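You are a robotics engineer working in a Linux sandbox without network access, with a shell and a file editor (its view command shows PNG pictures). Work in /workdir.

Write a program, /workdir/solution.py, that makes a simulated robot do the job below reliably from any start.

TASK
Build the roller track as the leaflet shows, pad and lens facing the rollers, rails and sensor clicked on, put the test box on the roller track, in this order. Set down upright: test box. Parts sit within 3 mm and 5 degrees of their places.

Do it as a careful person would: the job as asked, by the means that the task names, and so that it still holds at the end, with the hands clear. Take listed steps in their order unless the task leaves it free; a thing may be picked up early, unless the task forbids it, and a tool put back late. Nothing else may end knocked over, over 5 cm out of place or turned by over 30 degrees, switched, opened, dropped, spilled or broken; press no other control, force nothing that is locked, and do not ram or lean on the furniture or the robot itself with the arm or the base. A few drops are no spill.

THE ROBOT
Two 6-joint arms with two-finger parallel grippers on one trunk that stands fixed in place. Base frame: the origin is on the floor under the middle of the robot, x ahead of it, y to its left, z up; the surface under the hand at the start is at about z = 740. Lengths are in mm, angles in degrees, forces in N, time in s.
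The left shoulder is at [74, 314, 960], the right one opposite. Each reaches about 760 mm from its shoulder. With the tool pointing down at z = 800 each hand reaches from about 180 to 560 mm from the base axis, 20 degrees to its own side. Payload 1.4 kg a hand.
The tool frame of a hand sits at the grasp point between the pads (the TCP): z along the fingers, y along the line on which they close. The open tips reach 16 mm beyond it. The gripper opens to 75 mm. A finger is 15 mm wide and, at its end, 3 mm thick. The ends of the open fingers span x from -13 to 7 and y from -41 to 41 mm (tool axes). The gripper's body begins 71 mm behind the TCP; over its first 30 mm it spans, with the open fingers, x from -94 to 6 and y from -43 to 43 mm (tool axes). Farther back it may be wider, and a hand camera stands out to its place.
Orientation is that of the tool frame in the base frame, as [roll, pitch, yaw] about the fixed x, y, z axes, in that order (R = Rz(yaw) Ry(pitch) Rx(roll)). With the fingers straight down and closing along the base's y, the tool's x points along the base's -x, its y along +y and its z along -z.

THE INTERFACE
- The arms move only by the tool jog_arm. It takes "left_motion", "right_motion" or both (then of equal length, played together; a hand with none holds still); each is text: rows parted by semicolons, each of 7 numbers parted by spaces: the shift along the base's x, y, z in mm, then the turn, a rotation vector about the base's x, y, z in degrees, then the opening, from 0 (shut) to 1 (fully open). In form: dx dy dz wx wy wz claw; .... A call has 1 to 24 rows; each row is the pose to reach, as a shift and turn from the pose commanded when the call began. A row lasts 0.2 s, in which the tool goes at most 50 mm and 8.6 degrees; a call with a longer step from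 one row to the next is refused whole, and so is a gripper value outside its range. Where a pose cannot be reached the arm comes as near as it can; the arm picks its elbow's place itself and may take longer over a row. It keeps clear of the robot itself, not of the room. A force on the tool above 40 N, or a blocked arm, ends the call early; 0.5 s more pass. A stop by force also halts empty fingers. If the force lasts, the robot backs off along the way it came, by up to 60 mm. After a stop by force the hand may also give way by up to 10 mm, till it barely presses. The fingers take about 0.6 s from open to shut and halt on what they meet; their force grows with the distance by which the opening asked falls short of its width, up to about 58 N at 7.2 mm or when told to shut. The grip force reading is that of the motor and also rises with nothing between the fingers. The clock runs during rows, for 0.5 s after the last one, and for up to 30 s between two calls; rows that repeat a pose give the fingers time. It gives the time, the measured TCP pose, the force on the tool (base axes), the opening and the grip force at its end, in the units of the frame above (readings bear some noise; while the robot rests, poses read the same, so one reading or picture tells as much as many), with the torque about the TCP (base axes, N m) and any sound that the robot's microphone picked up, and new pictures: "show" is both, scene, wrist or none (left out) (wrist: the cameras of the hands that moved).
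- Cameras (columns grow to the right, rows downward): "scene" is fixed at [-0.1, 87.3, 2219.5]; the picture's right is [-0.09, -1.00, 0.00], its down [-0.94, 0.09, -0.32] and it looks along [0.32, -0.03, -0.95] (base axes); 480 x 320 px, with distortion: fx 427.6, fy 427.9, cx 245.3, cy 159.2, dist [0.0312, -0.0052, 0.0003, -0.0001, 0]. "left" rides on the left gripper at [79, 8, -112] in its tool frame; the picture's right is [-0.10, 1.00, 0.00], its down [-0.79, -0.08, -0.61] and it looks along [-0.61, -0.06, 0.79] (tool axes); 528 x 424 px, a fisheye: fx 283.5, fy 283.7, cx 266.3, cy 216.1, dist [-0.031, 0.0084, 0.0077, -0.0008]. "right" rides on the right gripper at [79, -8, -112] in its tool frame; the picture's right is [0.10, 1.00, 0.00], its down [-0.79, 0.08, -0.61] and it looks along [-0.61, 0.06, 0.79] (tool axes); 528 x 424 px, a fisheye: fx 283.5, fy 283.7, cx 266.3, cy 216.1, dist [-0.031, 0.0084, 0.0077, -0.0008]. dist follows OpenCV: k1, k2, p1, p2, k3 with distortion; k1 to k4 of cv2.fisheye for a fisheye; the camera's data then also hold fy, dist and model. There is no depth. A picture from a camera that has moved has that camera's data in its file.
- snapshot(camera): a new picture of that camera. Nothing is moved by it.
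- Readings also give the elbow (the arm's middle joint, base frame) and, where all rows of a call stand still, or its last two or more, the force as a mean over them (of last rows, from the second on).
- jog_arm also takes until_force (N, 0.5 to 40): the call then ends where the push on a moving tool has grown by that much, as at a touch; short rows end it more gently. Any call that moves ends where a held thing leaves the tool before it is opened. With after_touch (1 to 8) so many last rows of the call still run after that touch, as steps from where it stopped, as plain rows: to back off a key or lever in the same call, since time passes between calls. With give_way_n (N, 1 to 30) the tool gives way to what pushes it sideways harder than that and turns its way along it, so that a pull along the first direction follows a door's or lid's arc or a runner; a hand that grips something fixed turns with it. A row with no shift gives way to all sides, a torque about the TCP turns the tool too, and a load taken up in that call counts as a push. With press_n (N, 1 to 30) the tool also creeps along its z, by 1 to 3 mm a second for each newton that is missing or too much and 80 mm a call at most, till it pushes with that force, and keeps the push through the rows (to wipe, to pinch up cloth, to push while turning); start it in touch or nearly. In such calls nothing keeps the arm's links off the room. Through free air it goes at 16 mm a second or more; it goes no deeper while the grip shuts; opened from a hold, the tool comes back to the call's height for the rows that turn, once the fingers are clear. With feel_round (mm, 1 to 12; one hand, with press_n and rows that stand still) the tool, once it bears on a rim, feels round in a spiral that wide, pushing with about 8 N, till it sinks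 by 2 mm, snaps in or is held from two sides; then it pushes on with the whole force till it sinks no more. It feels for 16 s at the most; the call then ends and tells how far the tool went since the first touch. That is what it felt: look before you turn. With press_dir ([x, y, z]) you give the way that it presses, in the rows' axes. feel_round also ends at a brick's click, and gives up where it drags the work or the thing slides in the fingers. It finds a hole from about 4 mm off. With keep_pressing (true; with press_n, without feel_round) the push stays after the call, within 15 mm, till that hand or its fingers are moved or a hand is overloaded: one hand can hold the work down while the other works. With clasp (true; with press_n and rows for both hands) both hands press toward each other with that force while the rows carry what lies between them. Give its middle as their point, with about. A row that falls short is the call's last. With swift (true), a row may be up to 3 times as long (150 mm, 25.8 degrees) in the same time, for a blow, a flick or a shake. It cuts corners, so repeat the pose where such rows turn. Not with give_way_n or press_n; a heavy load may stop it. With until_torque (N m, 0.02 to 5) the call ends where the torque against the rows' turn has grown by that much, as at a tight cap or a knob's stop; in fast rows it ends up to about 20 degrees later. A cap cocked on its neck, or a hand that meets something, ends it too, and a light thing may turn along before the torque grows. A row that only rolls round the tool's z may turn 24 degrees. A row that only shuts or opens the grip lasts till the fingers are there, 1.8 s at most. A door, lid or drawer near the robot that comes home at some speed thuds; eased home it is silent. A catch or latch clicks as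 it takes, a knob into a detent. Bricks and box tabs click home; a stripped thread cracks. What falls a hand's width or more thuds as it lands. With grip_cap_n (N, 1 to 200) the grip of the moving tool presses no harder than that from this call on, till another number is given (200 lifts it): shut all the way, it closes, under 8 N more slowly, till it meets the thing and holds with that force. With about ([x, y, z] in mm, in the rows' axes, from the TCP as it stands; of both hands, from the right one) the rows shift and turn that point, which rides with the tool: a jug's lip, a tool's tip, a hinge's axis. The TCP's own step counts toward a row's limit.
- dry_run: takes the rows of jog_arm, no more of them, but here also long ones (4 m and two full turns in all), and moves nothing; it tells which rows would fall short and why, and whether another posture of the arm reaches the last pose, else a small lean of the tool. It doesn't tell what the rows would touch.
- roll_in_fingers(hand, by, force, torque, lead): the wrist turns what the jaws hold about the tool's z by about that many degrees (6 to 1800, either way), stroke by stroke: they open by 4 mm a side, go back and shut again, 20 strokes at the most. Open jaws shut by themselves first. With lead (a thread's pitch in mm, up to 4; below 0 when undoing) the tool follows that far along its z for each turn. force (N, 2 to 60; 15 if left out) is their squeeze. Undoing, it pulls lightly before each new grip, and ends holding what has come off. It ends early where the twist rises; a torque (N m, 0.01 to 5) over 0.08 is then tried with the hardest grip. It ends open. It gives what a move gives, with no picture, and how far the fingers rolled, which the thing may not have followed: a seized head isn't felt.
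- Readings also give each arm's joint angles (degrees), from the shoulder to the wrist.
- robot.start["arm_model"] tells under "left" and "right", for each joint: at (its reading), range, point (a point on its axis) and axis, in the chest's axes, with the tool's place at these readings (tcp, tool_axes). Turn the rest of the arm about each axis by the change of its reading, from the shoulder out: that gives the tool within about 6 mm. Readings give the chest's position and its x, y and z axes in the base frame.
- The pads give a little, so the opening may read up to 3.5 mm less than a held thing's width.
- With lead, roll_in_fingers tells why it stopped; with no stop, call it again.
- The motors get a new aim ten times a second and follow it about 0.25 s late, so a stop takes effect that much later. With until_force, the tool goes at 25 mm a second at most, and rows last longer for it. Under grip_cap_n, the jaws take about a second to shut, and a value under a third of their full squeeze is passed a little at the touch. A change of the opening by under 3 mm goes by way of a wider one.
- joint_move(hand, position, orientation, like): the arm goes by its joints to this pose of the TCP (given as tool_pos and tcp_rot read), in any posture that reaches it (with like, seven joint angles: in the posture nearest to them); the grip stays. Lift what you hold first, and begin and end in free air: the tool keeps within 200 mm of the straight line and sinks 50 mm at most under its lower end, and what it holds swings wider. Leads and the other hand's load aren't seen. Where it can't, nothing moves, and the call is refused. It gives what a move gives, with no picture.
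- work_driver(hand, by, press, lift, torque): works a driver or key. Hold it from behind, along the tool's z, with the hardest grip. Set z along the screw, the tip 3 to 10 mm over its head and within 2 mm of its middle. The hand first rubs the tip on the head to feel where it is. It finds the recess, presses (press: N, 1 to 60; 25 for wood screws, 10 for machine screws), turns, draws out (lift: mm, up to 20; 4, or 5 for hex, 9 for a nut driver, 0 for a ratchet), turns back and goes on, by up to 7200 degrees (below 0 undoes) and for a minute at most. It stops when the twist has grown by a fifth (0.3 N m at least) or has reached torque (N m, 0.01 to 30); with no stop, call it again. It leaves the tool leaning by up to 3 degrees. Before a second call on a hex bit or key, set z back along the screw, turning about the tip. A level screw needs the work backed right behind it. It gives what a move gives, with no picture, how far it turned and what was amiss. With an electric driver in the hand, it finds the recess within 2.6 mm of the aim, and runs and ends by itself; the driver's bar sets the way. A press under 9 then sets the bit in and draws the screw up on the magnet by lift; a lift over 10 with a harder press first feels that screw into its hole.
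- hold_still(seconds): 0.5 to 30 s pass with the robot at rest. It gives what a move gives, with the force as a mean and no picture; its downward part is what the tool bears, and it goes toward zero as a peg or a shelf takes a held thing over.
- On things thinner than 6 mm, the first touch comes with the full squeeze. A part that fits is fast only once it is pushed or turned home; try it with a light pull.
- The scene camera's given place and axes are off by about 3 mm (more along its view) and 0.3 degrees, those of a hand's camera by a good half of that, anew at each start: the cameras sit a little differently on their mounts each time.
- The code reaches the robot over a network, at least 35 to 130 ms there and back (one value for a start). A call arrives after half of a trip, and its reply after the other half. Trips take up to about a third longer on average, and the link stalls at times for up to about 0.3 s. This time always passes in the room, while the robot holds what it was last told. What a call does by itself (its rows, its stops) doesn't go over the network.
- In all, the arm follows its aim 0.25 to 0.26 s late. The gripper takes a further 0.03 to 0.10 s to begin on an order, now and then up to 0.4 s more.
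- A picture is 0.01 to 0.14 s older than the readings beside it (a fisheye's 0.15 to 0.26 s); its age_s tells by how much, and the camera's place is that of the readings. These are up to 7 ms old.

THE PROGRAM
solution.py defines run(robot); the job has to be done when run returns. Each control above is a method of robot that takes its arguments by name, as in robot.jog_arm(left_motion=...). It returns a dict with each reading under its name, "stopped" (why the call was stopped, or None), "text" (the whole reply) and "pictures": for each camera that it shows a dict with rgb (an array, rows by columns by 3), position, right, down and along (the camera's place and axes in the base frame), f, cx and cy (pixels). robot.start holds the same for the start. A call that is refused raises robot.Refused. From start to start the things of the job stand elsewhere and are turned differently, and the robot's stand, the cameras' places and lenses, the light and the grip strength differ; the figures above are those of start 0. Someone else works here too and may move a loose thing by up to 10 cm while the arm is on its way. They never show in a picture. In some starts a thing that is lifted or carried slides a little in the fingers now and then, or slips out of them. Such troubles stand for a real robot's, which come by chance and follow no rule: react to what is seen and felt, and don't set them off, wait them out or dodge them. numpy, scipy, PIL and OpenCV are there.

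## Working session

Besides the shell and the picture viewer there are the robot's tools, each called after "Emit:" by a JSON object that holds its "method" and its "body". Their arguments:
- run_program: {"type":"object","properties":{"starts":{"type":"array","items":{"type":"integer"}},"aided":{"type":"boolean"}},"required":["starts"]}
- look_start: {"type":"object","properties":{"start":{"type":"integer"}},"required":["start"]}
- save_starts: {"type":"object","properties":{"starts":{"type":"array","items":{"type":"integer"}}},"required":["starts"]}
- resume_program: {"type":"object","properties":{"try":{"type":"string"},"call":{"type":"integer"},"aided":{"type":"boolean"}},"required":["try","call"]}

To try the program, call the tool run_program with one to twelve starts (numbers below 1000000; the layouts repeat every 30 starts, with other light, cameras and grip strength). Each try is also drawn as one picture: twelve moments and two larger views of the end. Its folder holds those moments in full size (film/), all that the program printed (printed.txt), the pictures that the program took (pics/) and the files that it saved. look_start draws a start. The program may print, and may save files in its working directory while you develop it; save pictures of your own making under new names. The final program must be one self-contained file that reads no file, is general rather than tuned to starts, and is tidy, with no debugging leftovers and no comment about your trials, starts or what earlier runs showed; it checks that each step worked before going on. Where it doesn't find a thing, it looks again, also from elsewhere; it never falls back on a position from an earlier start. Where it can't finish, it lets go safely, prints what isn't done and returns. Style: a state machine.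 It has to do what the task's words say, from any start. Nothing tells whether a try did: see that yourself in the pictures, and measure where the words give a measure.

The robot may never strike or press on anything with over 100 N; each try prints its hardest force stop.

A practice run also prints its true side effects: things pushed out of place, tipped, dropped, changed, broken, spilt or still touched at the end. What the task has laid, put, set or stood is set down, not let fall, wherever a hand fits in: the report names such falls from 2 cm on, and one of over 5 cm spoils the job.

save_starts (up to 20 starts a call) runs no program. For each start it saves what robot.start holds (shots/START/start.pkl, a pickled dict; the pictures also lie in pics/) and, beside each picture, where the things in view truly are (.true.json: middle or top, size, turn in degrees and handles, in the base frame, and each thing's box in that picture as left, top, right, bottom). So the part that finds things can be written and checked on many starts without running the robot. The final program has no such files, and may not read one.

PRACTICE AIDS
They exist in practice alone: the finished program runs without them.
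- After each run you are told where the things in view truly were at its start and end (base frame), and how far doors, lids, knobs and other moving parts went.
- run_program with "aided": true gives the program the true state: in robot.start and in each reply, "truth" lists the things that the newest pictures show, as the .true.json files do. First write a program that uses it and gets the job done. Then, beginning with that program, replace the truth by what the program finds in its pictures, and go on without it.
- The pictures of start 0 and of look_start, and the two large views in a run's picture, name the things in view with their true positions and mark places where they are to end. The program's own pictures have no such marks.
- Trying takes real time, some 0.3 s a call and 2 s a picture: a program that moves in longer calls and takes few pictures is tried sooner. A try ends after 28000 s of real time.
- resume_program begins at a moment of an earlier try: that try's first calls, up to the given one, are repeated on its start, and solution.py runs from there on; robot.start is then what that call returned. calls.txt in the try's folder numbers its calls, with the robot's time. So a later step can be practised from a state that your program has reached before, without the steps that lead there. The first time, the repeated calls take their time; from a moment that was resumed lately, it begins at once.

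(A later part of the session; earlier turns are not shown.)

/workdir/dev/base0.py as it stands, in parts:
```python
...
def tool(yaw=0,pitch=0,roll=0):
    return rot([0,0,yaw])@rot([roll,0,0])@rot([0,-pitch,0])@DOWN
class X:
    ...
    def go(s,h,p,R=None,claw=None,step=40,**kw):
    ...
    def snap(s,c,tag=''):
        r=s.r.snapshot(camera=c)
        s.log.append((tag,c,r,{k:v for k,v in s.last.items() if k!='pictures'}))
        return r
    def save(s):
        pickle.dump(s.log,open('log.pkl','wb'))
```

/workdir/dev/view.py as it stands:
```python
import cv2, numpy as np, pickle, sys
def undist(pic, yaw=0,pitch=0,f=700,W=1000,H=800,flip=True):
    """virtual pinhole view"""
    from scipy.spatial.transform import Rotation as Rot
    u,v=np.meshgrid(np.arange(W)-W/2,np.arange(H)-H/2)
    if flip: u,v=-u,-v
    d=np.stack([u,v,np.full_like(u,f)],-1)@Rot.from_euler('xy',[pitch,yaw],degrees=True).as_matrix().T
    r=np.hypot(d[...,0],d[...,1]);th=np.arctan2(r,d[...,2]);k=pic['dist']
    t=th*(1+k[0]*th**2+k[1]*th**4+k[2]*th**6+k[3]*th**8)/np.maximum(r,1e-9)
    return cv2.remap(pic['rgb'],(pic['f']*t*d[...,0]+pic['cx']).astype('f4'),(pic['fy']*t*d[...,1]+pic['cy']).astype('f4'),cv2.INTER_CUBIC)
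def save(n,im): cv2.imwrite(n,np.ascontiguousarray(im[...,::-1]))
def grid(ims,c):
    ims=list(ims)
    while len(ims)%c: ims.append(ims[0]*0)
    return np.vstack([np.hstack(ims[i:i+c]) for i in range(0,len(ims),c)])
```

View /tmp/a.png

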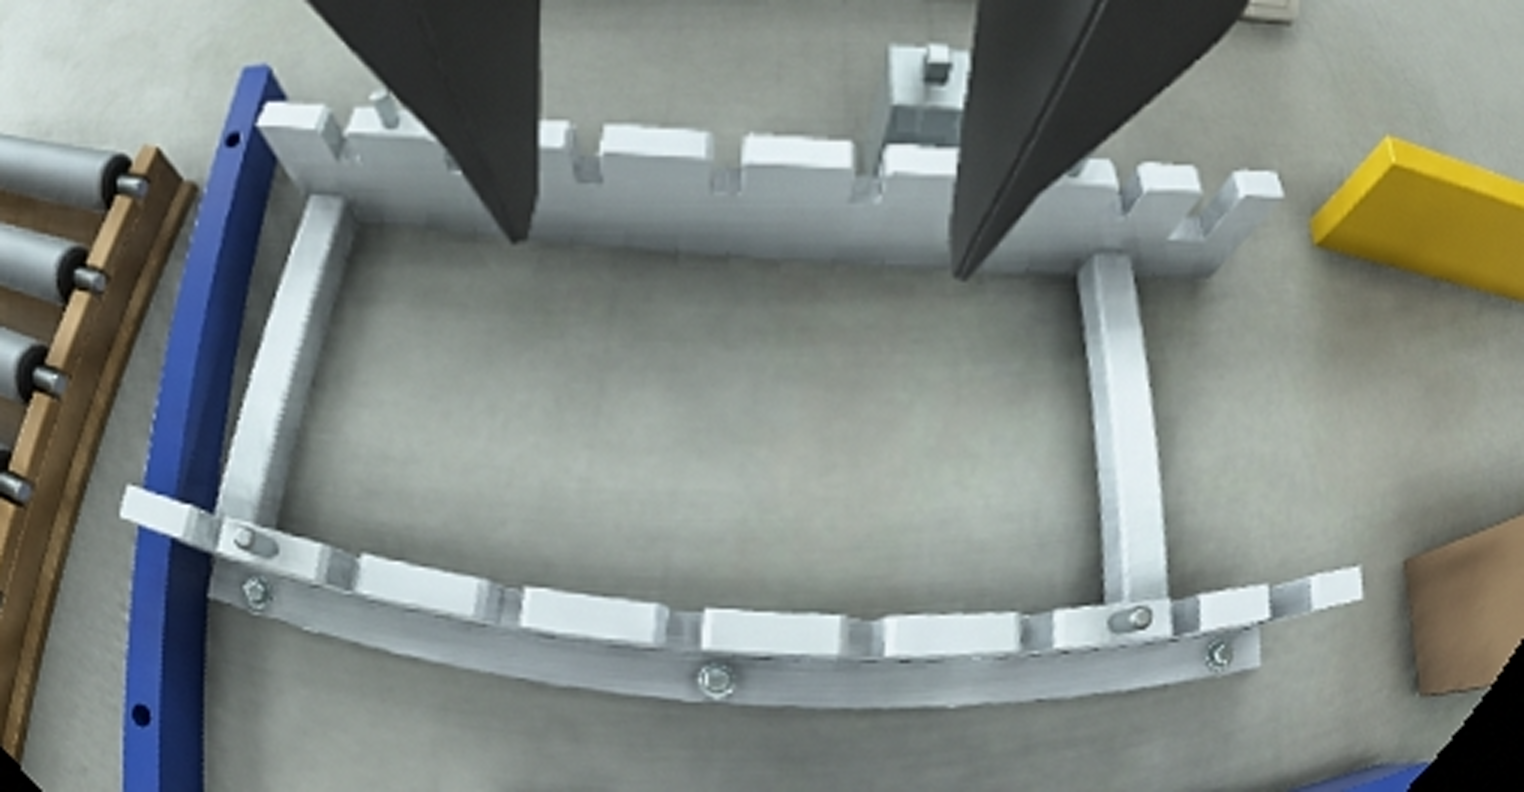

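View /workdir/runs/003_start24/film.png

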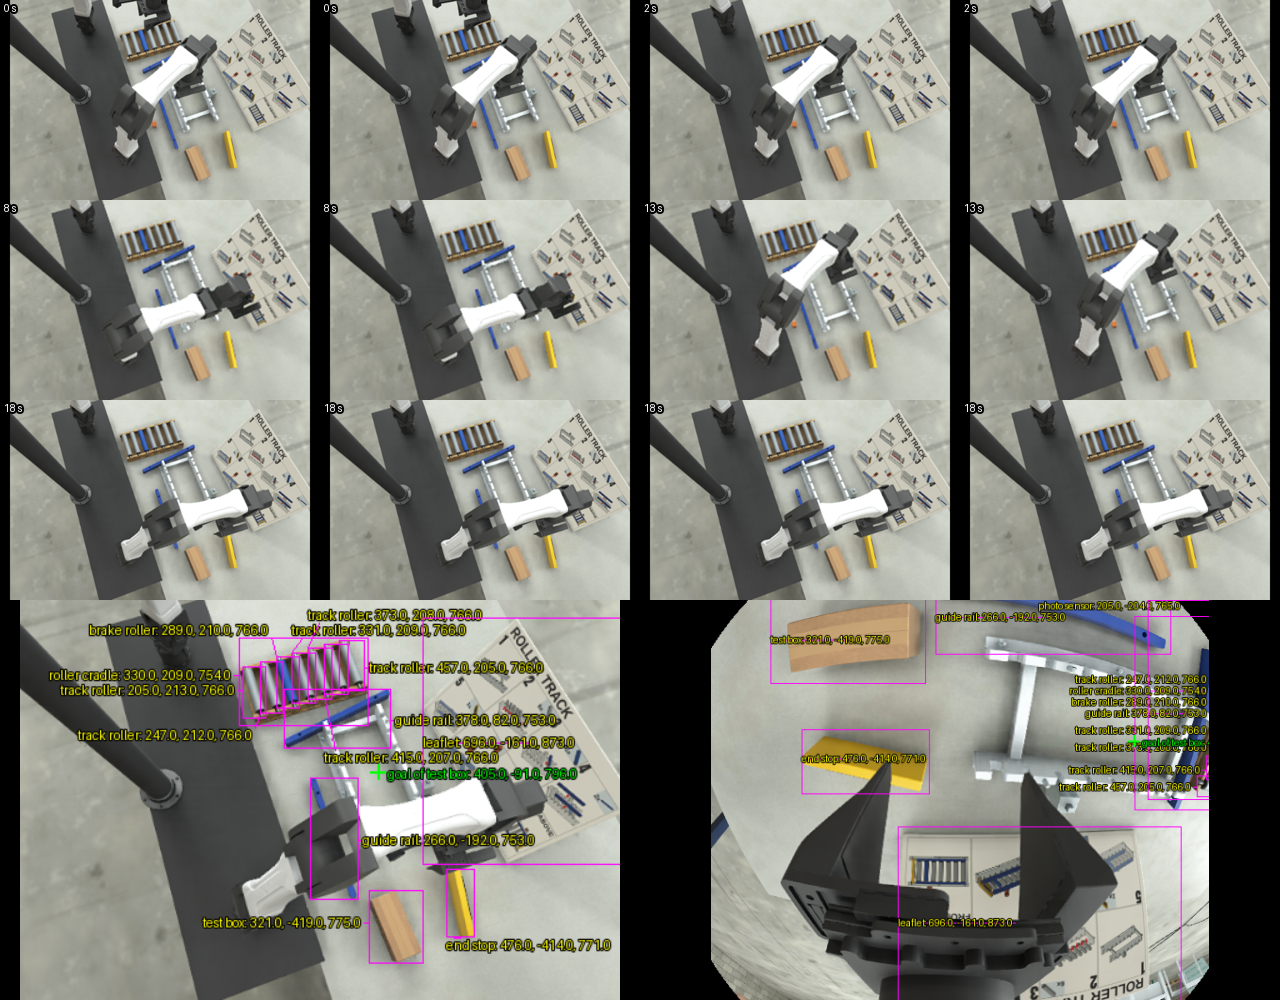

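```bash
cd /workdir/dev && cat > kin.py <<'EOF'
import numpy as np
from scipy.spatial.transform import Rotation as Rot
def rot(v): return Rot.from_rotvec(np.asarray(v,float),degrees=True).as_matrix()
def rvec(R): return Rot.from_matrix(R).as_rotvec(degrees=True)
DOWN=np.diag([-1.,1.,-1.])
LO=np.array([-148,-88,2,-88,2,-118.]);HI=np.array([173,118,175,88,178,118.])
def fk(h,q):
    s=1 if h=='left' else -1
    q=np.asarray(q,float)
    R=rot([0,0,-s*q[0]]);p=np.array([60,300*s,960.])+R@[20,0,0]
    R=R@rot([0,q[1],0]);p=p+R@[0,0,264]
    R=R@rot([0,q[2]-90,0]);p=p+R@[245,0,60]
    R=R@rot([0,q[3]-90,0]);p=p+R@[0,0,-74]
    R=R@rot([s*(q[4]-90),0,0])@rot([0,0,s*q[5]])
    return p+R@[-44,0,-166.3],R@DOWN
def ik(h,p,R):
    s=1 if h=='left' else -1
    W=np.asarray(p,float)-R@[44,0,166.3]-[60,300*s,960]
    az=np.arctan2(W[1],W[0]);r=np.hypot(W[0],W[1])-20
    M=rot([0,0,-np.degrees(az)])@R@DOWN
    a,b,c=Rot.from_matrix(M).as_euler('YXZ',degrees=True)
    x=r+74*np.sin(np.radians(a));z=W[2]+74*np.cos(np.radians(a))
    d=np.hypot(x,z);l1=264;l2=np.hypot(245,60)
    if d>l1+l2: return None
    e=np.degrees(np.arccos((d*d-l1*l1-l2*l2)/(2*l1*l2)))
    q2=np.degrees(np.arctan2(x,z)-np.arccos((d*d+l1*l1-l2*l2)/(2*d*l1)))
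    q3=e+np.degrees(np.arctan2(60,245))
    return np.array([-s*np.degrees(az),q2,q3,a-q2-q3+180,90+s*b,s*c])
def margin(h,p,R):
    q=ik(h,p,R)
    if q is None: return -99
    return min((q-LO).min(),(HI-q).min(),(q[2]-25))
EOF
python3 -c "
from kin import *
import pickle
np.set_printoptions(precision=2,suppress=True,linewidth=160)
L=pickle.load(open('../runs/003_start24/log.pkl','rb'))
for l in L[::3]:
  r=l[3]
  for h in ['left','right']:
    q=np.delete(r[h+'_joint angles'],2);p=np.array(r[h+'_tool_pos']);R=Rot.from_euler('xyz',r[h+'_tcp_rot'],degrees=True).as_matrix()
    p1,R1=fk(h,q);print(p1-p,rvec(R1@R.T),ik(h,p,R)-q)
  c=l[1]
  if c!='scene':
    P=l[2]['pictures'][c];print('cam',R.T@(P['position']-p),(R.T@np.array([P['right'],P['down'],P['along']]).T).T.round(4).tolist())
for s in range(4):
  r=pickle.load(open(f'../shots/{s}/start.pkl','rb'))
  for c in ['left','right']:
    p=np.array(r[c+'_tool_pos']);R=Rot.from_euler('xyz',r[c+'_tcp_rot'],degrees=True).as_matrix()
    P=r['pictures'][c];print('cam',c,R.T@(P['position']-p),(R.T@np.array([P['right'],P['down'],P['along']]).T).T.round(4).tolist(),P['cx'],P['cy'],P['dist'].tolist())
"
cat > e2.py <<'EOF'
def look(x,h,target,dist,yaw,pitch,roll=0,off=18,tag=''):
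    R=tool(yaw,pitch,roll)
    a=np.radians(37.7-off)
    d=R@np.array([-np.sin(a),0,np.cos(a)])
    p=np.array(target)-dist*d-R@np.array([79,8 if h=='left' else -8,-112])
    if margin(h,p,R)<3: print('skip',tag,p); return
    if p[2]<(835 if tag!='frame' else 825): print('low',tag,p); return
    x.go(h,p,R); x.r.hold_still(seconds=0.5); x.snap(h,tag)
def run(robot):
    x=X(robot)
    x.go('left',[250,450,1000],tool(0))
    F=np.array([405,-91,780])
    for dy,dist,yaw,pit,roll in [(0,260,0,0,0),(0,280,0,25,0),(-70,200,0,20,0),(70,220,20,30,0),(-60,230,60,10,0),(-60,230,90,0,25),(-100,200,80,20,0),(0,230,-40,10,0),(-80,220,-60,0,0),(0,300,30,40,0)]:
        look(x,'right',F+[0,dy,0],dist,yaw,pit,roll,tag='frame')
    for t,dist,yaw,pit in [([500,-150,795],170,0,20),([500,-150,795],180,0,50),([500,-150,795],180,60,20),([470,-200,795],170,10,25),([340,-200,795],170,10,0),([340,-200,795],180,10,30),([340,-200,795],180,80,20)]:
        look(x,'right',t,dist,yaw,pit,tag='frame')
    for tag,t,views in [('rail',[266,-192,760],[(230,0,0),(230,80,0),(230,60,20)]),('sensor',[205,-204,780],[(190,0,-10),(190,60,0),(190,110,0),(190,130,20)]),('box',[321,-419,800],[(230,0,0),(230,-60,10),(230,60,10)]),('stop',[476,-414,790],[(200,0,10),(200,60,20),(200,-60,20),(200,-100,25),(200,80,30)])]:
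        for dist,yaw,pit in views: look(x,'right',t,dist,yaw,pit,tag=tag)
    x.go('right',[300,-400,950],tool(0))
    for t,dist,yaw,pit in [([330,209,770],260,0,0),([330,209,770],230,-90,0),([330,209,770],230,-60,25),([250,209,770],200,0,0),([400,209,770],200,0,20),([400,270,770],200,-90,20),([400,270,770],200,-90,0)]:
        look(x,'left',t,dist,yaw,pit,tag='cradle')
    F=np.array([405,-91,780])
    for dy,dist,yaw,pit,roll in [(60,260,-45,20,0),(60,260,-90,25,0),(100,220,-70,25,0),(80,260,-20,20,0)]:
        look(x,'left',F+[0,dy,0],dist,yaw,pit,roll,tag='frame')
    x.go('left',[250,450,1000],tool(0))
    x.snap('scene','scene')
    x.save()
    x.go('right',[430,-120,900],tool(0,10))
    S=[]
    def st(d,w=(0,0,0)):
        r=robot.jog_arm(right_motion=' '.join(str(v) for v in [*d,*w,1]))
        S.append((d,w,{k:v for k,v in r.items() if k!='pictures'}))
    st((0,0,0))
    for ax in range(3):
        for sg in [1]*7+[-1]*10+[1]*3:
            d=[0,0,0];d[ax]=sg*1.5;st(d)
    pickle.dump(S,open('steps.pkl','wb'))
EOF
cat kin.py base0.py e2.py > ../solution.py
```

```text
[-0.11  0.1  -0.16] [-0.01  0.03  0.  ] [ 0.02 -0.02 -0.02  0.01 -0.01  0.02]
[-0.04  0.09  0.09] [-0.04 -0.02  0.  ] [-0.04 -0.    0.03 -0.02 -0.05 -0.04]
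[0.12 0.12 0.22] [ 0.04 -0.05 -0.1 ] [-0.01  0.03  0.03  0.01 -0.01  0.09]
[-0.24  0.12 -0.18] [0.04 0.02 0.07] [ 0.02  0.04 -0.07  0.02  0.09  0.  ]
cam [  79.96   -8.05 -111.81] [[0.0982, 0.9951, 0.0014], [-0.7868, 0.0785, -0.6123], [-0.6095, 0.0591, 0.7906]]
[-0.11  0.05  0.12] [ 0.04 -0.05  0.  ] [ 0.02  0.07 -0.04  0.03 -0.01  0.02]
[-0.16 -0.25 -0.18] [-0.   -0.01  0.01] [ 0.02  0.04 -0.11  0.1   0.02  0.03]
cam [  80.09   -7.13 -112.41] [[0.0993, 0.9951, -0.0014], [-0.7862, 0.0775, -0.613], [-0.61, 0.0619, 0.7901]]
[-0.21  0.05  0.12] [ 0.04 -0.05  0.1 ] [ 0.04  0.08 -0.05  0.03 -0.01 -0.06]
[0.38 0.08 0.39] [ 0.05 -0.01  0.  ] [ 0.02 -0.04  0.16 -0.09  0.04  0.02]
cam [  78.74   -7.77 -111.59] [[0.097, 0.9953, 0.0013], [-0.7873, 0.0775, -0.6117], [-0.609, 0.0583, 0.791]]
cam left [  77.58    6.5  -112.04] [[-0.0966, 0.9954, -0.0014], [-0.7872, -0.0773, -0.6117], [-0.609, -0.058, 0.7911]] 266.3 216.1 [-0.031, 0.0084, 0.0077, -0.0008]
cam right [  78.45   -8.02 -110.91] [[0.0968, 0.9952, -0.0014], [-0.7877, 0.0758, -0.6113], [-0.6083, 0.0604, 0.7913]] 266.3 216.1 [-0.031, 0.0084, 0.0077, -0.0008]
cam left [  77.4     7.67 -112.21] [[-0.0973, 0.9953, 0.0006], [-0.7868, -0.0766, -0.6124], [-0.6094, -0.0601, 0.7905]] 266.3 216.1 [-0.031, 0.0084, 0.0077, -0.0008]
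cam right [  78.71   -7.59 -110.82] [[0.0974, 0.9952, 0.0017], [-0.7877, 0.0781, -0.611], [-0.6083, 0.0582, 0.7916]] 266.3 216.1 [-0.031, 0.0084, 0.0077, -0.0008]
cam left [  78.9     9.   -112.12] [[-0.0998, 0.995, -0.0012], [-0.7869, -0.0797, -0.612], [-0.609, -0.0602, 0.7909]] 266.3 216.1 [-0.031, 0.0084, 0.0077, -0.0008]
cam right [  78.92   -7.44 -111.07] [[0.0959, 0.9954, -0.0006], [-0.7872, 0.0755, -0.6119], [-0.6091, 0.0592, 0.791]] 266.3 216.1 [-0.031, 0.0084, 0.0077, -0.0008]
cam left [  77.44    7.52 -111.75] [[-0.0974, 0.9953, -0.0019], [-0.7871, -0.0782, -0.6118], [-0.609, -0.058, 0.791]] 266.3 216.1 [-0.031, 0.0084, 0.0077, -0.0008]
cam right [  78.63   -7.72 -110.82] [[0.098, 0.9951, -0.0016], [-0.7866, 0.0765, -0.6128], [-0.6096, 0.0613, 0.7904]] 266.3 216.1 [-0.031, 0.0084, 0.0077, -0.0008]
```

Emit:
{"method": "run_program", "body": {"starts": [24]}}

```text
start 24: the program ran to its end; ended at 199 s after 192 calls; force stops 0; side effects: none; picture: runs/004_start24/film.png
truly, at the start (base frame, mm): track roller middle [205.0, 213.0, 766.0], turned 178.0 degrees; track roller middle [247.0, 212.0, 766.0], turned 178.0 degrees; track roller middle [331.0, 209.0, 766.0], turned 178.0 degrees; track roller middle [373.0, 208.0, 766.0], turned 178.0 degrees; track roller middle [415.0, 207.0, 766.0], turned 178.0 degrees; brake roller middle [289.0, 210.0, 766.0], turned 178.0 degrees; track roller middle [457.0, 205.0, 766.0], turned 178.0 degrees; end stop middle [476.0, -414.0, 771.0], turned 168.0 degrees; guide rail middle [378.0, 82.0, 753.0], turned -171.0 degrees; guide rail middle [266.0, -192.0, 753.0], turned -91.0 degrees; photo sensor middle [205.0, -204.0, 765.0], turned -105.0 degrees; test box middle [321.0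, -419.0, 775.0], turned 92.0 degrees; roller track top [405.0, -91.0, 796.0], turned -90.0 degrees; roller cradle middle [330.0, 209.0, 754.0], turned -92.0 degrees; leaflet middle [696.0, -161.0, 873.0], turned -86.0 degrees
truly, at the end (base frame, mm): track roller middle [205.0, 213.0, 766.0], turned 178.0 degrees; track roller middle [247.0, 212.0, 766.0], turned 178.0 degrees; track roller middle [331.0, 209.0, 766.0], turned 178.0 degrees; track roller middle [373.0, 208.0, 766.0], turned 178.0 degrees; track roller middle [415.0, 207.0, 766.0], turned 178.0 degrees; brake roller middle [289.0, 210.0, 766.0], turned 178.0 degrees; track roller middle [457.0, 205.0, 766.0], turned 178.0 degrees; end stop middle [476.0, -414.0, 771.0], turned 168.0 degrees; guide rail middle [378.0, 82.0, 753.0], turned -171.0 degrees; guide rail middle [266.0, -192.0, 753.0], turned -91.0 degrees; photo sensor middle [205.0, -204.0, 765.0], turned -105.0 degrees; test box middle [321.0, -419.0, 775.0], turned 92.0 degrees; roller track top [405.0, -91.0, 796.0], turned -90.0 degrees; leaflet middle [696.0, -161.0, 873.0], turned -86.0 degrees; roller cradle middle [330.0, 209.0, 754.0], turned -92.0 degrees
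91.8
right go [ 475.3 -396.8  865.7] err [0.1 0.2 3.2] [-0.3 -0.1  0.1] None F [-1.7, -0.2, 0.2] w 75.1 [-11.4, 31.2, 0.0, 89.5, 45.5, 105.1, 46.6] 96.6
right go [ 487.7 -394.   864. ] err [ 0.4 -1.2  0.1] [ 0.   0.2 -0.1] None F [-6.6, 0.0, -1.3] w 75.1 [-8.6, 41.0, 0.0, 74.6, 65.3, 115.0, 91.7] 99.7
right go [ 463.2 -440.3  861.9] err [20.9 39.   1.8] [ -0.7  -6.6 154.6] None F [-7.6, 0.9, -1.3] w 75.1 [-9.9, 48.5, 0.0, 62.0, 82.1, 112.2, 117.5] 102.4
right go [ 300 -400  950] err [ 2.9 -1.7 -1.6] [-0.7  0.1 -0.5] None F [4.0, -0.6, 0.9] w 75.1 [-19.2, 7.4, 0.0, 103.9, 68.6, 90.7, -18.7] 107.5
left go [321.4 201.  902.8] err [-0.1 -2.9  0.9] [-0.5  0.2  0. ] None F [-4.3, 1.5, -1.1] w 74.9 [18.2, 13.3, 0.0, 107.3, 59.4, 89.5, 18.2] 109.5
left go [322.  207.5 874.5] err [ 0.2  1.  -1.7] [-0.   0.2  0.3] None F [2.1, -1.2, -0.4] w 74.9 [27.2, 10.4, 0.0, 118.4, 51.4, 89.9, -62.5] 113.8
left go [301.6 242.1 865.4] err [-0.2 -0.4  0.1] [ 0.5 -0.5 -0.3] None F [2.6, -0.6, 0.9] w 74.9 [8.4, -8.3, 0.0, 139.3, 32.6, 71.2, -49.2] 116.6
left go [261.6 201.  846.3] err [ 0.2  1.3 -0.3] [-0.5 -0.6  0.1] None F [0.7, -0.4, -0.3] w 74.9 [21.5, 6.2, 0.0, 130.1, 42.9, 89.7, 21.6] 120.3
left go [384.8 201.  845.7] err [-3.3 -0.2  1.4] [0.3 0.6 0.1] None F [-3.8, 0.8, 0.1] w 74.9 [18.1, 13.7, 0.0, 120.5, 27.4, 96.3, 17.1] 123.0
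left go [392.  285.2 845.7] err [ 1.9 -2.8 -1.1] [ 0.  -0.1  0.5] None F [-1.5, -0.8, -0.8] w 74.9 [0.3, 19.9, 0.0, 111.7, 47.9, 70.0, -89.1] 127.2
left go [392.  258.4 846.3] err [0.2 2.2 1.2] [-0.6 -0.3 -0.3] None F [-2.9, 0.8, 0.4] w 74.9 [13.8, 21.7, 0.0, 109.8, 48.2, 89.5, -76.4] 129.7
left go [361.5   1.2 901.8] err [ 0.8  1.6 -0.6] [ 0.1  0.8 -0.4] None F [-0.3, 0.3, 0.1] w 74.9 [44.2, 26.8, 0.0, 89.1, 44.7, 89.1, -0.9] 133.0
left go [397.   33.  896.7] err [-1.2 -1.1  0.2] [-0.4 -0.2  0.3] None F [-2.5, 1.5, -0.2] w 74.9 [35.2, 28.1, 0.0, 88.5, 47.9, 69.7, -51.7] 136.1
left go [385.2  39.9 868.3] err [ 1.5  0.1 -0.7] [ 0.   0.5 -0.2] None F [1.2, -0.8, 1.2] w 74.9 [36.1, 25.2, 0.0, 100.1, 34.0, 76.0, -31.5] 138.5
left go [352.   -0.2 901.8] err [ 0.5 -0.2 -0.3] [ 0.1 -0.3 -0. ] None F [-1.6, 3.1, -1.3] w 74.9 [46.9, 25.9, 0.0, 90.4, 45.5, 99.2, 25.3] 141.8
left go [ 250  450 1000] err [-1.  -1.4  0.7] [-0.1 -0.   0.1] None F [-2.9, -2.7, -2.0] w 74.9 [-32.6, 1.1, 0.0, 98.8, 80.1, 89.9, -32.5] 146.1
right go [ 430 -120  900] err [-0.1 -0.8  0.8] [ 0.5 -0.1  0.1] None F [-6.1, -3.0, -1.7] w 75.1 [24.8, 32.5, 0.0, 79.8, 58.3, 93.7, 24.5] 148.5
```

```bash
cd /workdir/dev; grep -E "skip|low" ../runs/004_start24/printed.txt; python3 -c "
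from view import *
from kin import *
np.set_printoptions(precision=1,suppress=True,linewidth=200)
L=pickle.load(open('../runs/004_start24/log.pkl','rb'))
ims=[]
for i,l in enumerate(L):
    if l[1]=='scene': continue
    im=cv2.resize(np.ascontiguousarray(l[2]['pictures'][l[1]]['rgb'][::-1,::-1]),None,fx=.5,fy=.5,interpolation=cv2.INTER_AREA)
    cv2.putText(im,str(i),(5,20),0,0.7,(255,0,0),2);ims.append(im)
save('/tmp/a.png',grid(ims,6))
S=pickle.load(open('../runs/004_start24/steps.pkl','rb'))
c=np.zeros(3);p0=np.array(S[0][2]['right_tool_pos'])
for d,w,r in S:
    c=c+d
    print(c,np.array(r['right_tool_pos'])-p0,np.array(r['right_wrist_force']),np.delete(r['right_joint angles'],2))
"
```

```text
skip frame [ 441.9 -149.5  878.1]
[0. 0. 0.] [0. 0. 0.] [-2.7 -0.9 -0.8] [24.9 32.4 79.8 58.3 93.7 24.4]
[1.5 0.  0. ] [ 1.2 -0.8  0. ] [-6.2 -2.7 -1.4] [24.8 32.7 79.4 58.6 93.7 24.4]
[3. 0. 0.] [2.4 0.5 0.4] [-3.  -1.5 -0.6] [24.8 33.  78.8 58.8 93.7 24.4]
[4.5 0.  0. ] [3.3 1.  0.1] [-1.4 -0.4 -0.5] [24.8 33.3 78.4 59.  93.7 24.4]
[6. 0. 0.] [ 4.5  1.6 -0.2] [-2.4 -1.  -0.4] [24.8 33.7 77.9 59.1 93.7 24.5]
[7.5 0.  0. ] [ 5.9  1.4 -0.5] [-0.8 -1.8 -0.9] [24.8 34.  77.5 59.2 93.7 24.4]
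[9. 0. 0.] [7.6 1.3 0.4] [0.6 0.4 0.9] [24.6 34.2 76.9 59.4 93.7 24.4]
[10.5  0.   0. ] [8.8 1.9 0.4] [-4.8 -1.6 -1.4] [24.7 34.6 76.4 59.7 93.7 24.3]
[9. 0. 0.] [8.6 1.8 0.5] [2.  1.5 1.3] [24.7 34.5 76.4 59.7 93.7 24.3]
[7.5 0.  0. ] [ 6.7  1.4 -1.3] [1.9 1.  0.5] [24.7 34.5 76.9 59.7 93.7 24.3]
[6. 0. 0.] [ 5.9  1.3 -1.6] [2.1 0.6 0.1] [24.7 34.5 77.  59.7 93.7 24.3]
[4.5 0.  0. ] [ 4.4  1.3 -2.3] [ 2.5 -0.4  0.8] [24.8 34.2 77.6 59.4 93.7 24.4]
[3. 0. 0.] [ 2.1  0.7 -2.5] [3.7 1.8 0.7] [24.9 33.7 78.4 59.1 93.7 24.4]
[1.5 0.  0. ] [ 0.5  0.1 -2.8] [2.3 1.5 0.3] [24.9 33.4 79.  58.9 93.7 24.4]
[0. 0. 0.] [-0.8  0.  -2.4] [5.6 1.5 0.7] [25.  33.  79.5 58.7 93.7 24.5]
[-1.5  0.   0. ] [-2.2 -0.3 -3. ] [ 1.8 -0.4  0.6] [25.  32.7 80.  58.5 93.7 24.6]
[-3.  0.  0.] [-3.4 -0.5 -2.4] [ 1.9 -0.5 -0.2] [25.  32.4 80.4 58.4 93.7 24.6]
[-4.5  0.   0. ] [-4.4 -0.7 -2.8] [ 2.   0.1 -0.1] [25.1 32.2 80.9 58.2 93.7 24.7]
[-3.  0.  0.] [-4.4 -0.8 -2.9] [-0.3 -1.1  0. ] [25.1 32.2 80.9 58.2 93.7 24.7]
[-1.5  0.   0. ] [-2.9  0.2 -1.4] [ 1.5  0.1 -0.2] [25.1 32.2 80.5 58.2 93.7 24.7]
[0. 0. 0.] [-1.5  0.5 -0.5] [-0.6 -1.9 -0.8] [25.1 32.3 80.1 58.3 93.7 24.7]
[0.  1.5 0. ] [-0.5  1.3  0.4] [-3.1 -1.8  0.5] [25.1 32.5 79.6 58.6 93.7 24.7]
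[0. 3. 0.] [-0.5  2.6 -0.9] [-1.8 -1.1  0.4] [25.3 32.8 79.4 58.6 93.7 24.9]
[0.  4.5 0. ] [-1.2  4.4 -0.6] [-1.3 -1.  -0.7] [25.5 32.8 79.4 58.6 93.7 25.1]
[0. 6. 0.] [-1.   5.8 -0.8] [-1.2 -1.5 -0.3] [25.6 33.  79.1 58.6 93.7 25.3]
[0.  7.5 0. ] [-0.5  7.1  0.4] [-1.4 -0.4 -0.3] [25.8 33.1 78.7 58.9 93.8 25.4]
[0. 9. 0.] [-0.1  8.   0.3] [-2.9 -0.5 -0.9] [25.9 33.3 78.4 59.  93.8 25.5]
[ 0.  10.5  0. ] [-0.6 10.1  0.2] [-1.9 -1.5 -1.2] [26.1 33.4 78.2 59.1 93.8 25.8]
[0. 9. 0.] [-0.2  9.6  0.1] [-0.5  0.  -0.3] [26.  33.4 78.2 59.1 93.8 25.7]
[0.  7.5 0. ] [-0.3  9.1  0.1] [ 0.4 -0.7  1.3] [26.  33.4 78.3 59.1 93.8 25.7]
[0. 6. 0.] [-0.4  7.9 -0.4] [1.4 0.5 1.5] [25.9 33.4 78.4 59.1 93.8 25.6]
[0.  4.5 0. ] [-0.6  6.2 -0.8] [1.8 0.7 0.2] [25.7 33.4 78.5 59.1 93.8 25.4]
[0. 3. 0.] [-1.2  5.2 -2.1] [0.3 1.1 0.4] [25.6 33.3 79.  58.9 93.8 25.3]
[0.  1.5 0. ] [-1.4  3.1 -2.3] [4.9 3.1 0.9] [25.4 33.2 79.3 58.7 93.8 25. ]
[0. 0. 0.] [-1.   0.9 -2.4] [1.6 0.9 0.9] [25.1 33.  79.4 58.7 93.8 24.8]
[ 0.  -1.5  0. ] [-1.5  0.1 -2. ] [2.4 0.7 0.3] [25.  32.8 79.7 58.7 93.8 24.7]
[ 0. -3.  0.] [-1.1 -1.7 -2.1] [6.3 2.2 0.3] [24.8 32.7 80.  58.5 93.8 24.5]
[ 0.  -4.5  0. ] [-0.9 -3.2 -2.3] [2.6 0.9 0.4] [24.6 32.7 80.  58.5 93.8 24.3]
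[ 0. -3.  0.] [-1.1 -2.5 -2.6] [2.3 0.8 0.5] [24.7 32.7 80.  58.5 93.8 24.3]
[ 0.  -1.5  0. ] [-1.4 -1.7 -2.7] [0.7 1.  0.2] [24.8 32.7 80.  58.5 93.8 24.4]
[0. 0. 0.] [-1.8 -1.  -2.5] [ 0.  -1.1 -0.4] [25.  32.7 80.  58.5 93.8 24.5]
[0.  0.  1.5] [-1.  -0.2 -1.3] [1.5 0.6 0. ] [25.  32.7 79.6 58.7 93.8 24.6]
[0. 0. 3.] [-1.4 -0.5 -0.6] [-0.6 -1.2 -0.6] [25.  32.7 79.5 58.9 93.8 24.5]
[0.  0.  4.5] [-0.9 -0.2  1.2] [-0.1 -0.8  0.2] [25.  32.7 79.1 59.2 93.8 24.6]
[0. 0. 6.] [-1.6 -0.7  1.9] [-0.4  0.4 -1.9] [25.  32.6 79.1 59.6 93.8 24.6]
[0.  0.  7.5] [-1.1 -0.8  3.5] [-1.2 -0.7 -0.7] [24.9 32.7 78.7 59.9 93.8 24.5]
[0. 0. 9.] [-0.9 -0.3  5.1] [3.9 1.4 0.1] [25.  32.6 78.4 60.2 93.8 24.6]
[ 0.   0.  10.5] [-1.2 -0.4  5.8] [ 0.2 -0.4 -0.6] [25.  32.6 78.2 60.4 93.8 24.6]
[0. 0. 9.] [-1.2 -0.3  5.8] [ 1.5  0.8 -0.4] [25.  32.6 78.2 60.4 93.8 24.6]
[0.  0.  7.5] [-0.9 -0.5  5.6] [ 0.2  0.3 -0.4] [25.  32.7 78.2 60.4 93.8 24.6]
[0. 0. 6.] [-0.5 -0.1  5.4] [2.6 0.2 1. ] [25.  32.6 78.3 60.2 93.8 24.6]
[0.  0.  4.5] [0.2 0.5 5.2] [ 1.3 -0.1  0.4] [25.  32.7 78.3 59.9 93.8 24.6]
[0. 0. 3.] [-0.4  0.2  2.7] [1.1 0.  0.5] [25.  32.7 78.9 59.4 93.8 24.6]
[0.  0.  1.5] [0.6 0.8 2.1] [ 0.8  0.6 -0.2] [25.  32.7 78.9 59.1 93.8 24.6]
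[0. 0. 0.] [-0.2  0.2  0.5] [4.4 1.7 1.9] [25.  32.6 79.4 58.8 93.8 24.6]
[ 0.   0.  -1.5] [-0.5  0.1 -1.2] [ 0.2 -0.1  0.4] [25.  32.7 79.7 58.5 93.8 24.6]
[ 0.  0. -3.] [-0.4  0.  -2.8] [0.1 0.4 0. ] [25.  32.7 80.  58.1 93.8 24.6]
[ 0.   0.  -4.5] [ 0.6  0.6 -2.8] [-0.4  0.   0.1] [25.  32.7 80.  57.9 93.8 24.6]
[ 0.  0. -3.] [ 0.2  0.2 -3. ] [ 0.8 -0.2 -0.2] [25.  32.7 80.1 57.9 93.8 24.6]
[ 0.   0.  -1.5] [-0.9  0.  -2.8] [ 1.7  0.9 -0.1] [25.  32.7 80.1 58.1 93.8 24.6]
[0. 0. 0.] [-1.4 -0.4 -2.7] [-0.9 -1.1 -1. ] [25.  32.7 80.1 58.3 93.8 24.6]
```

View /tmp/a.png

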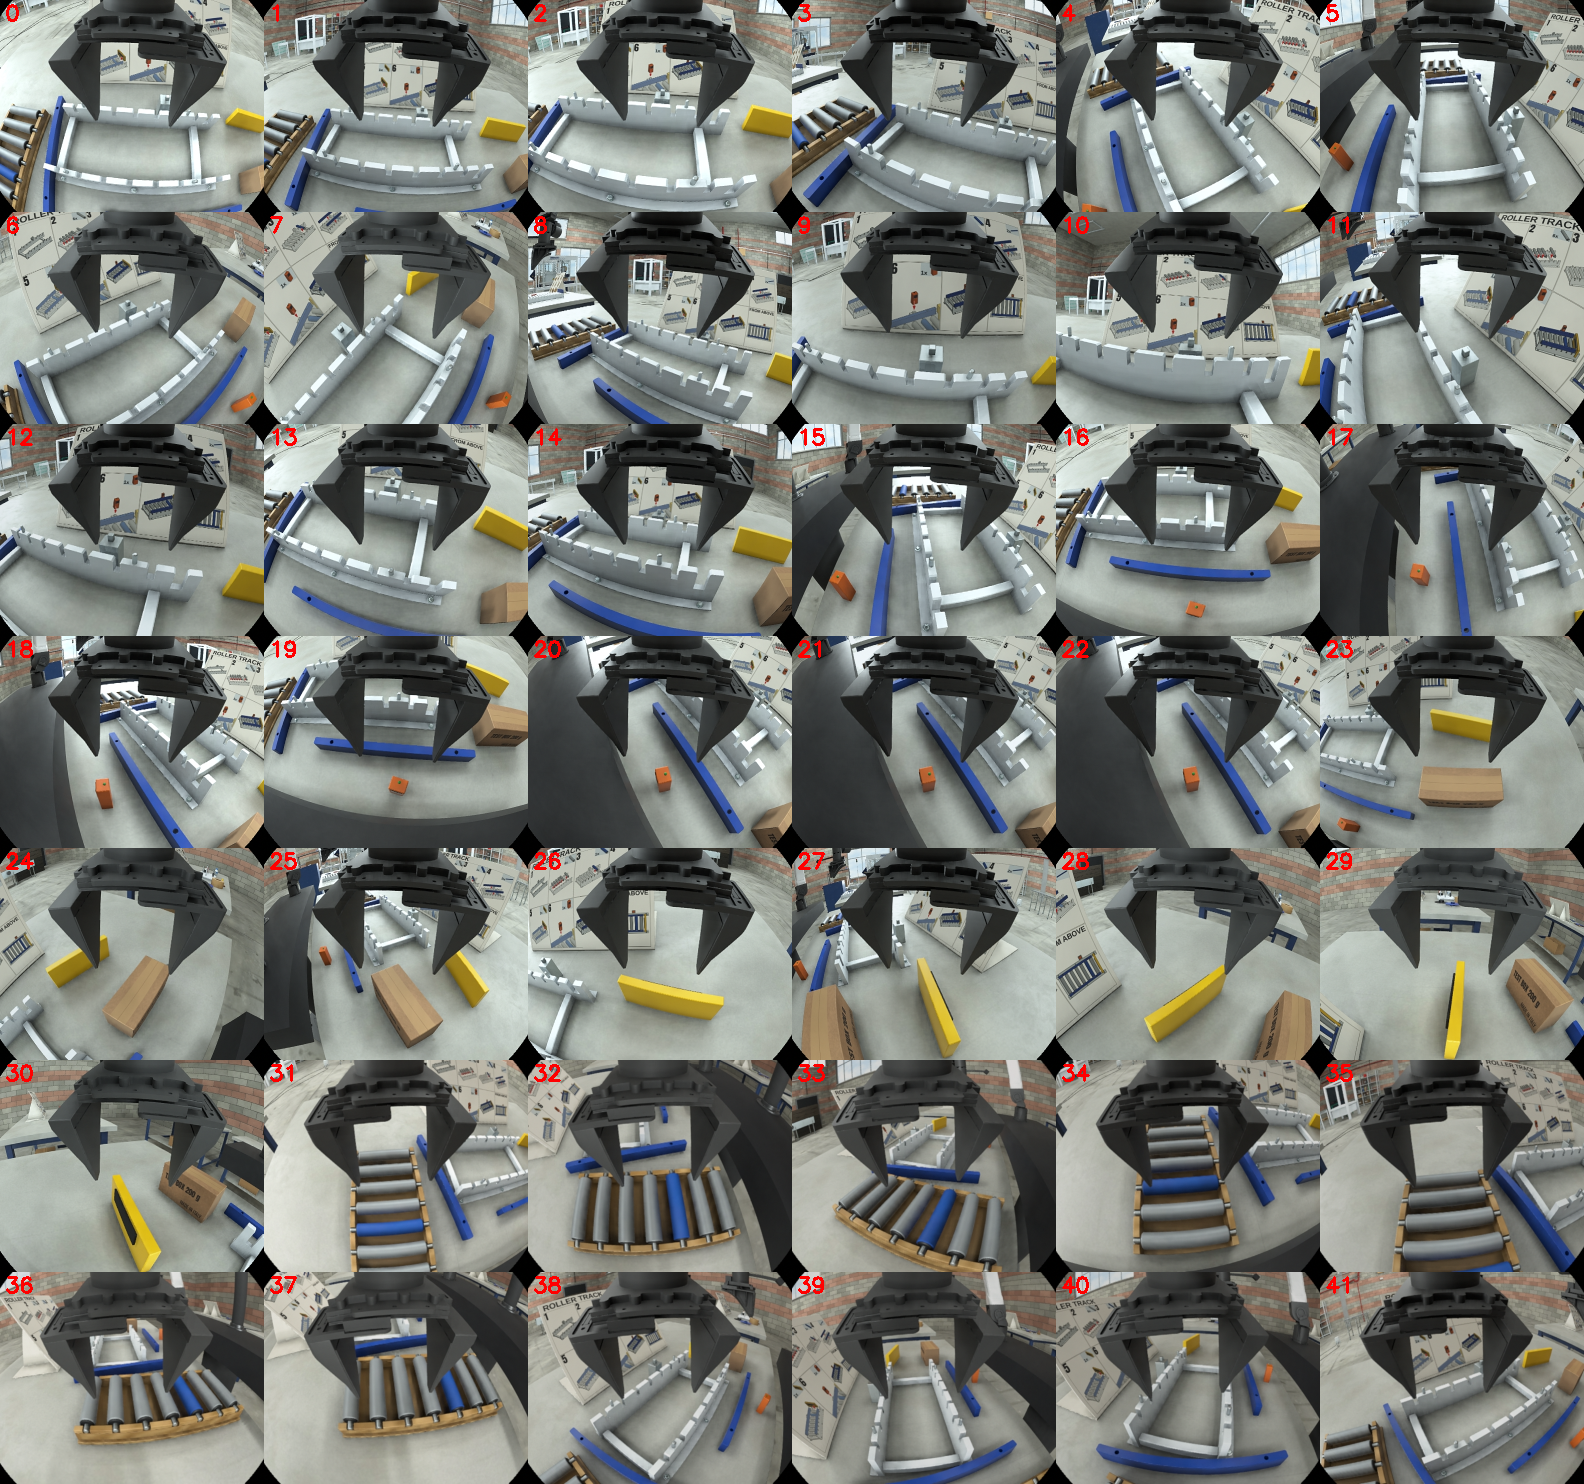

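```bash
cd /workdir/dev; python3 -c "
from view import *
L=pickle.load(open('../runs/004_start24/log.pkl','rb'))
def c(i,x,y,w,h,s):
    l=L[i];im=l[2]['pictures'][l[1]]['rgb'][::-1,::-1]
    return cv2.resize(np.ascontiguousarray(im[y:y+h,x:x+w]),None,fx=s,fy=s,interpolation=cv2.INTER_CUBIC)
save('/tmp/a.png',np.vstack([np.hstack([c(10,290,230,200,100,5),c(11,240,250,100,100,5)]),np.hstack([c(14,250,230,200,100,5),c(20,220,235,100,100,5)]),np.hstack([c(36,140,250,200,100,5),c(19,220,250,100,100,5)])]))
"
```

```text
(no output)
```

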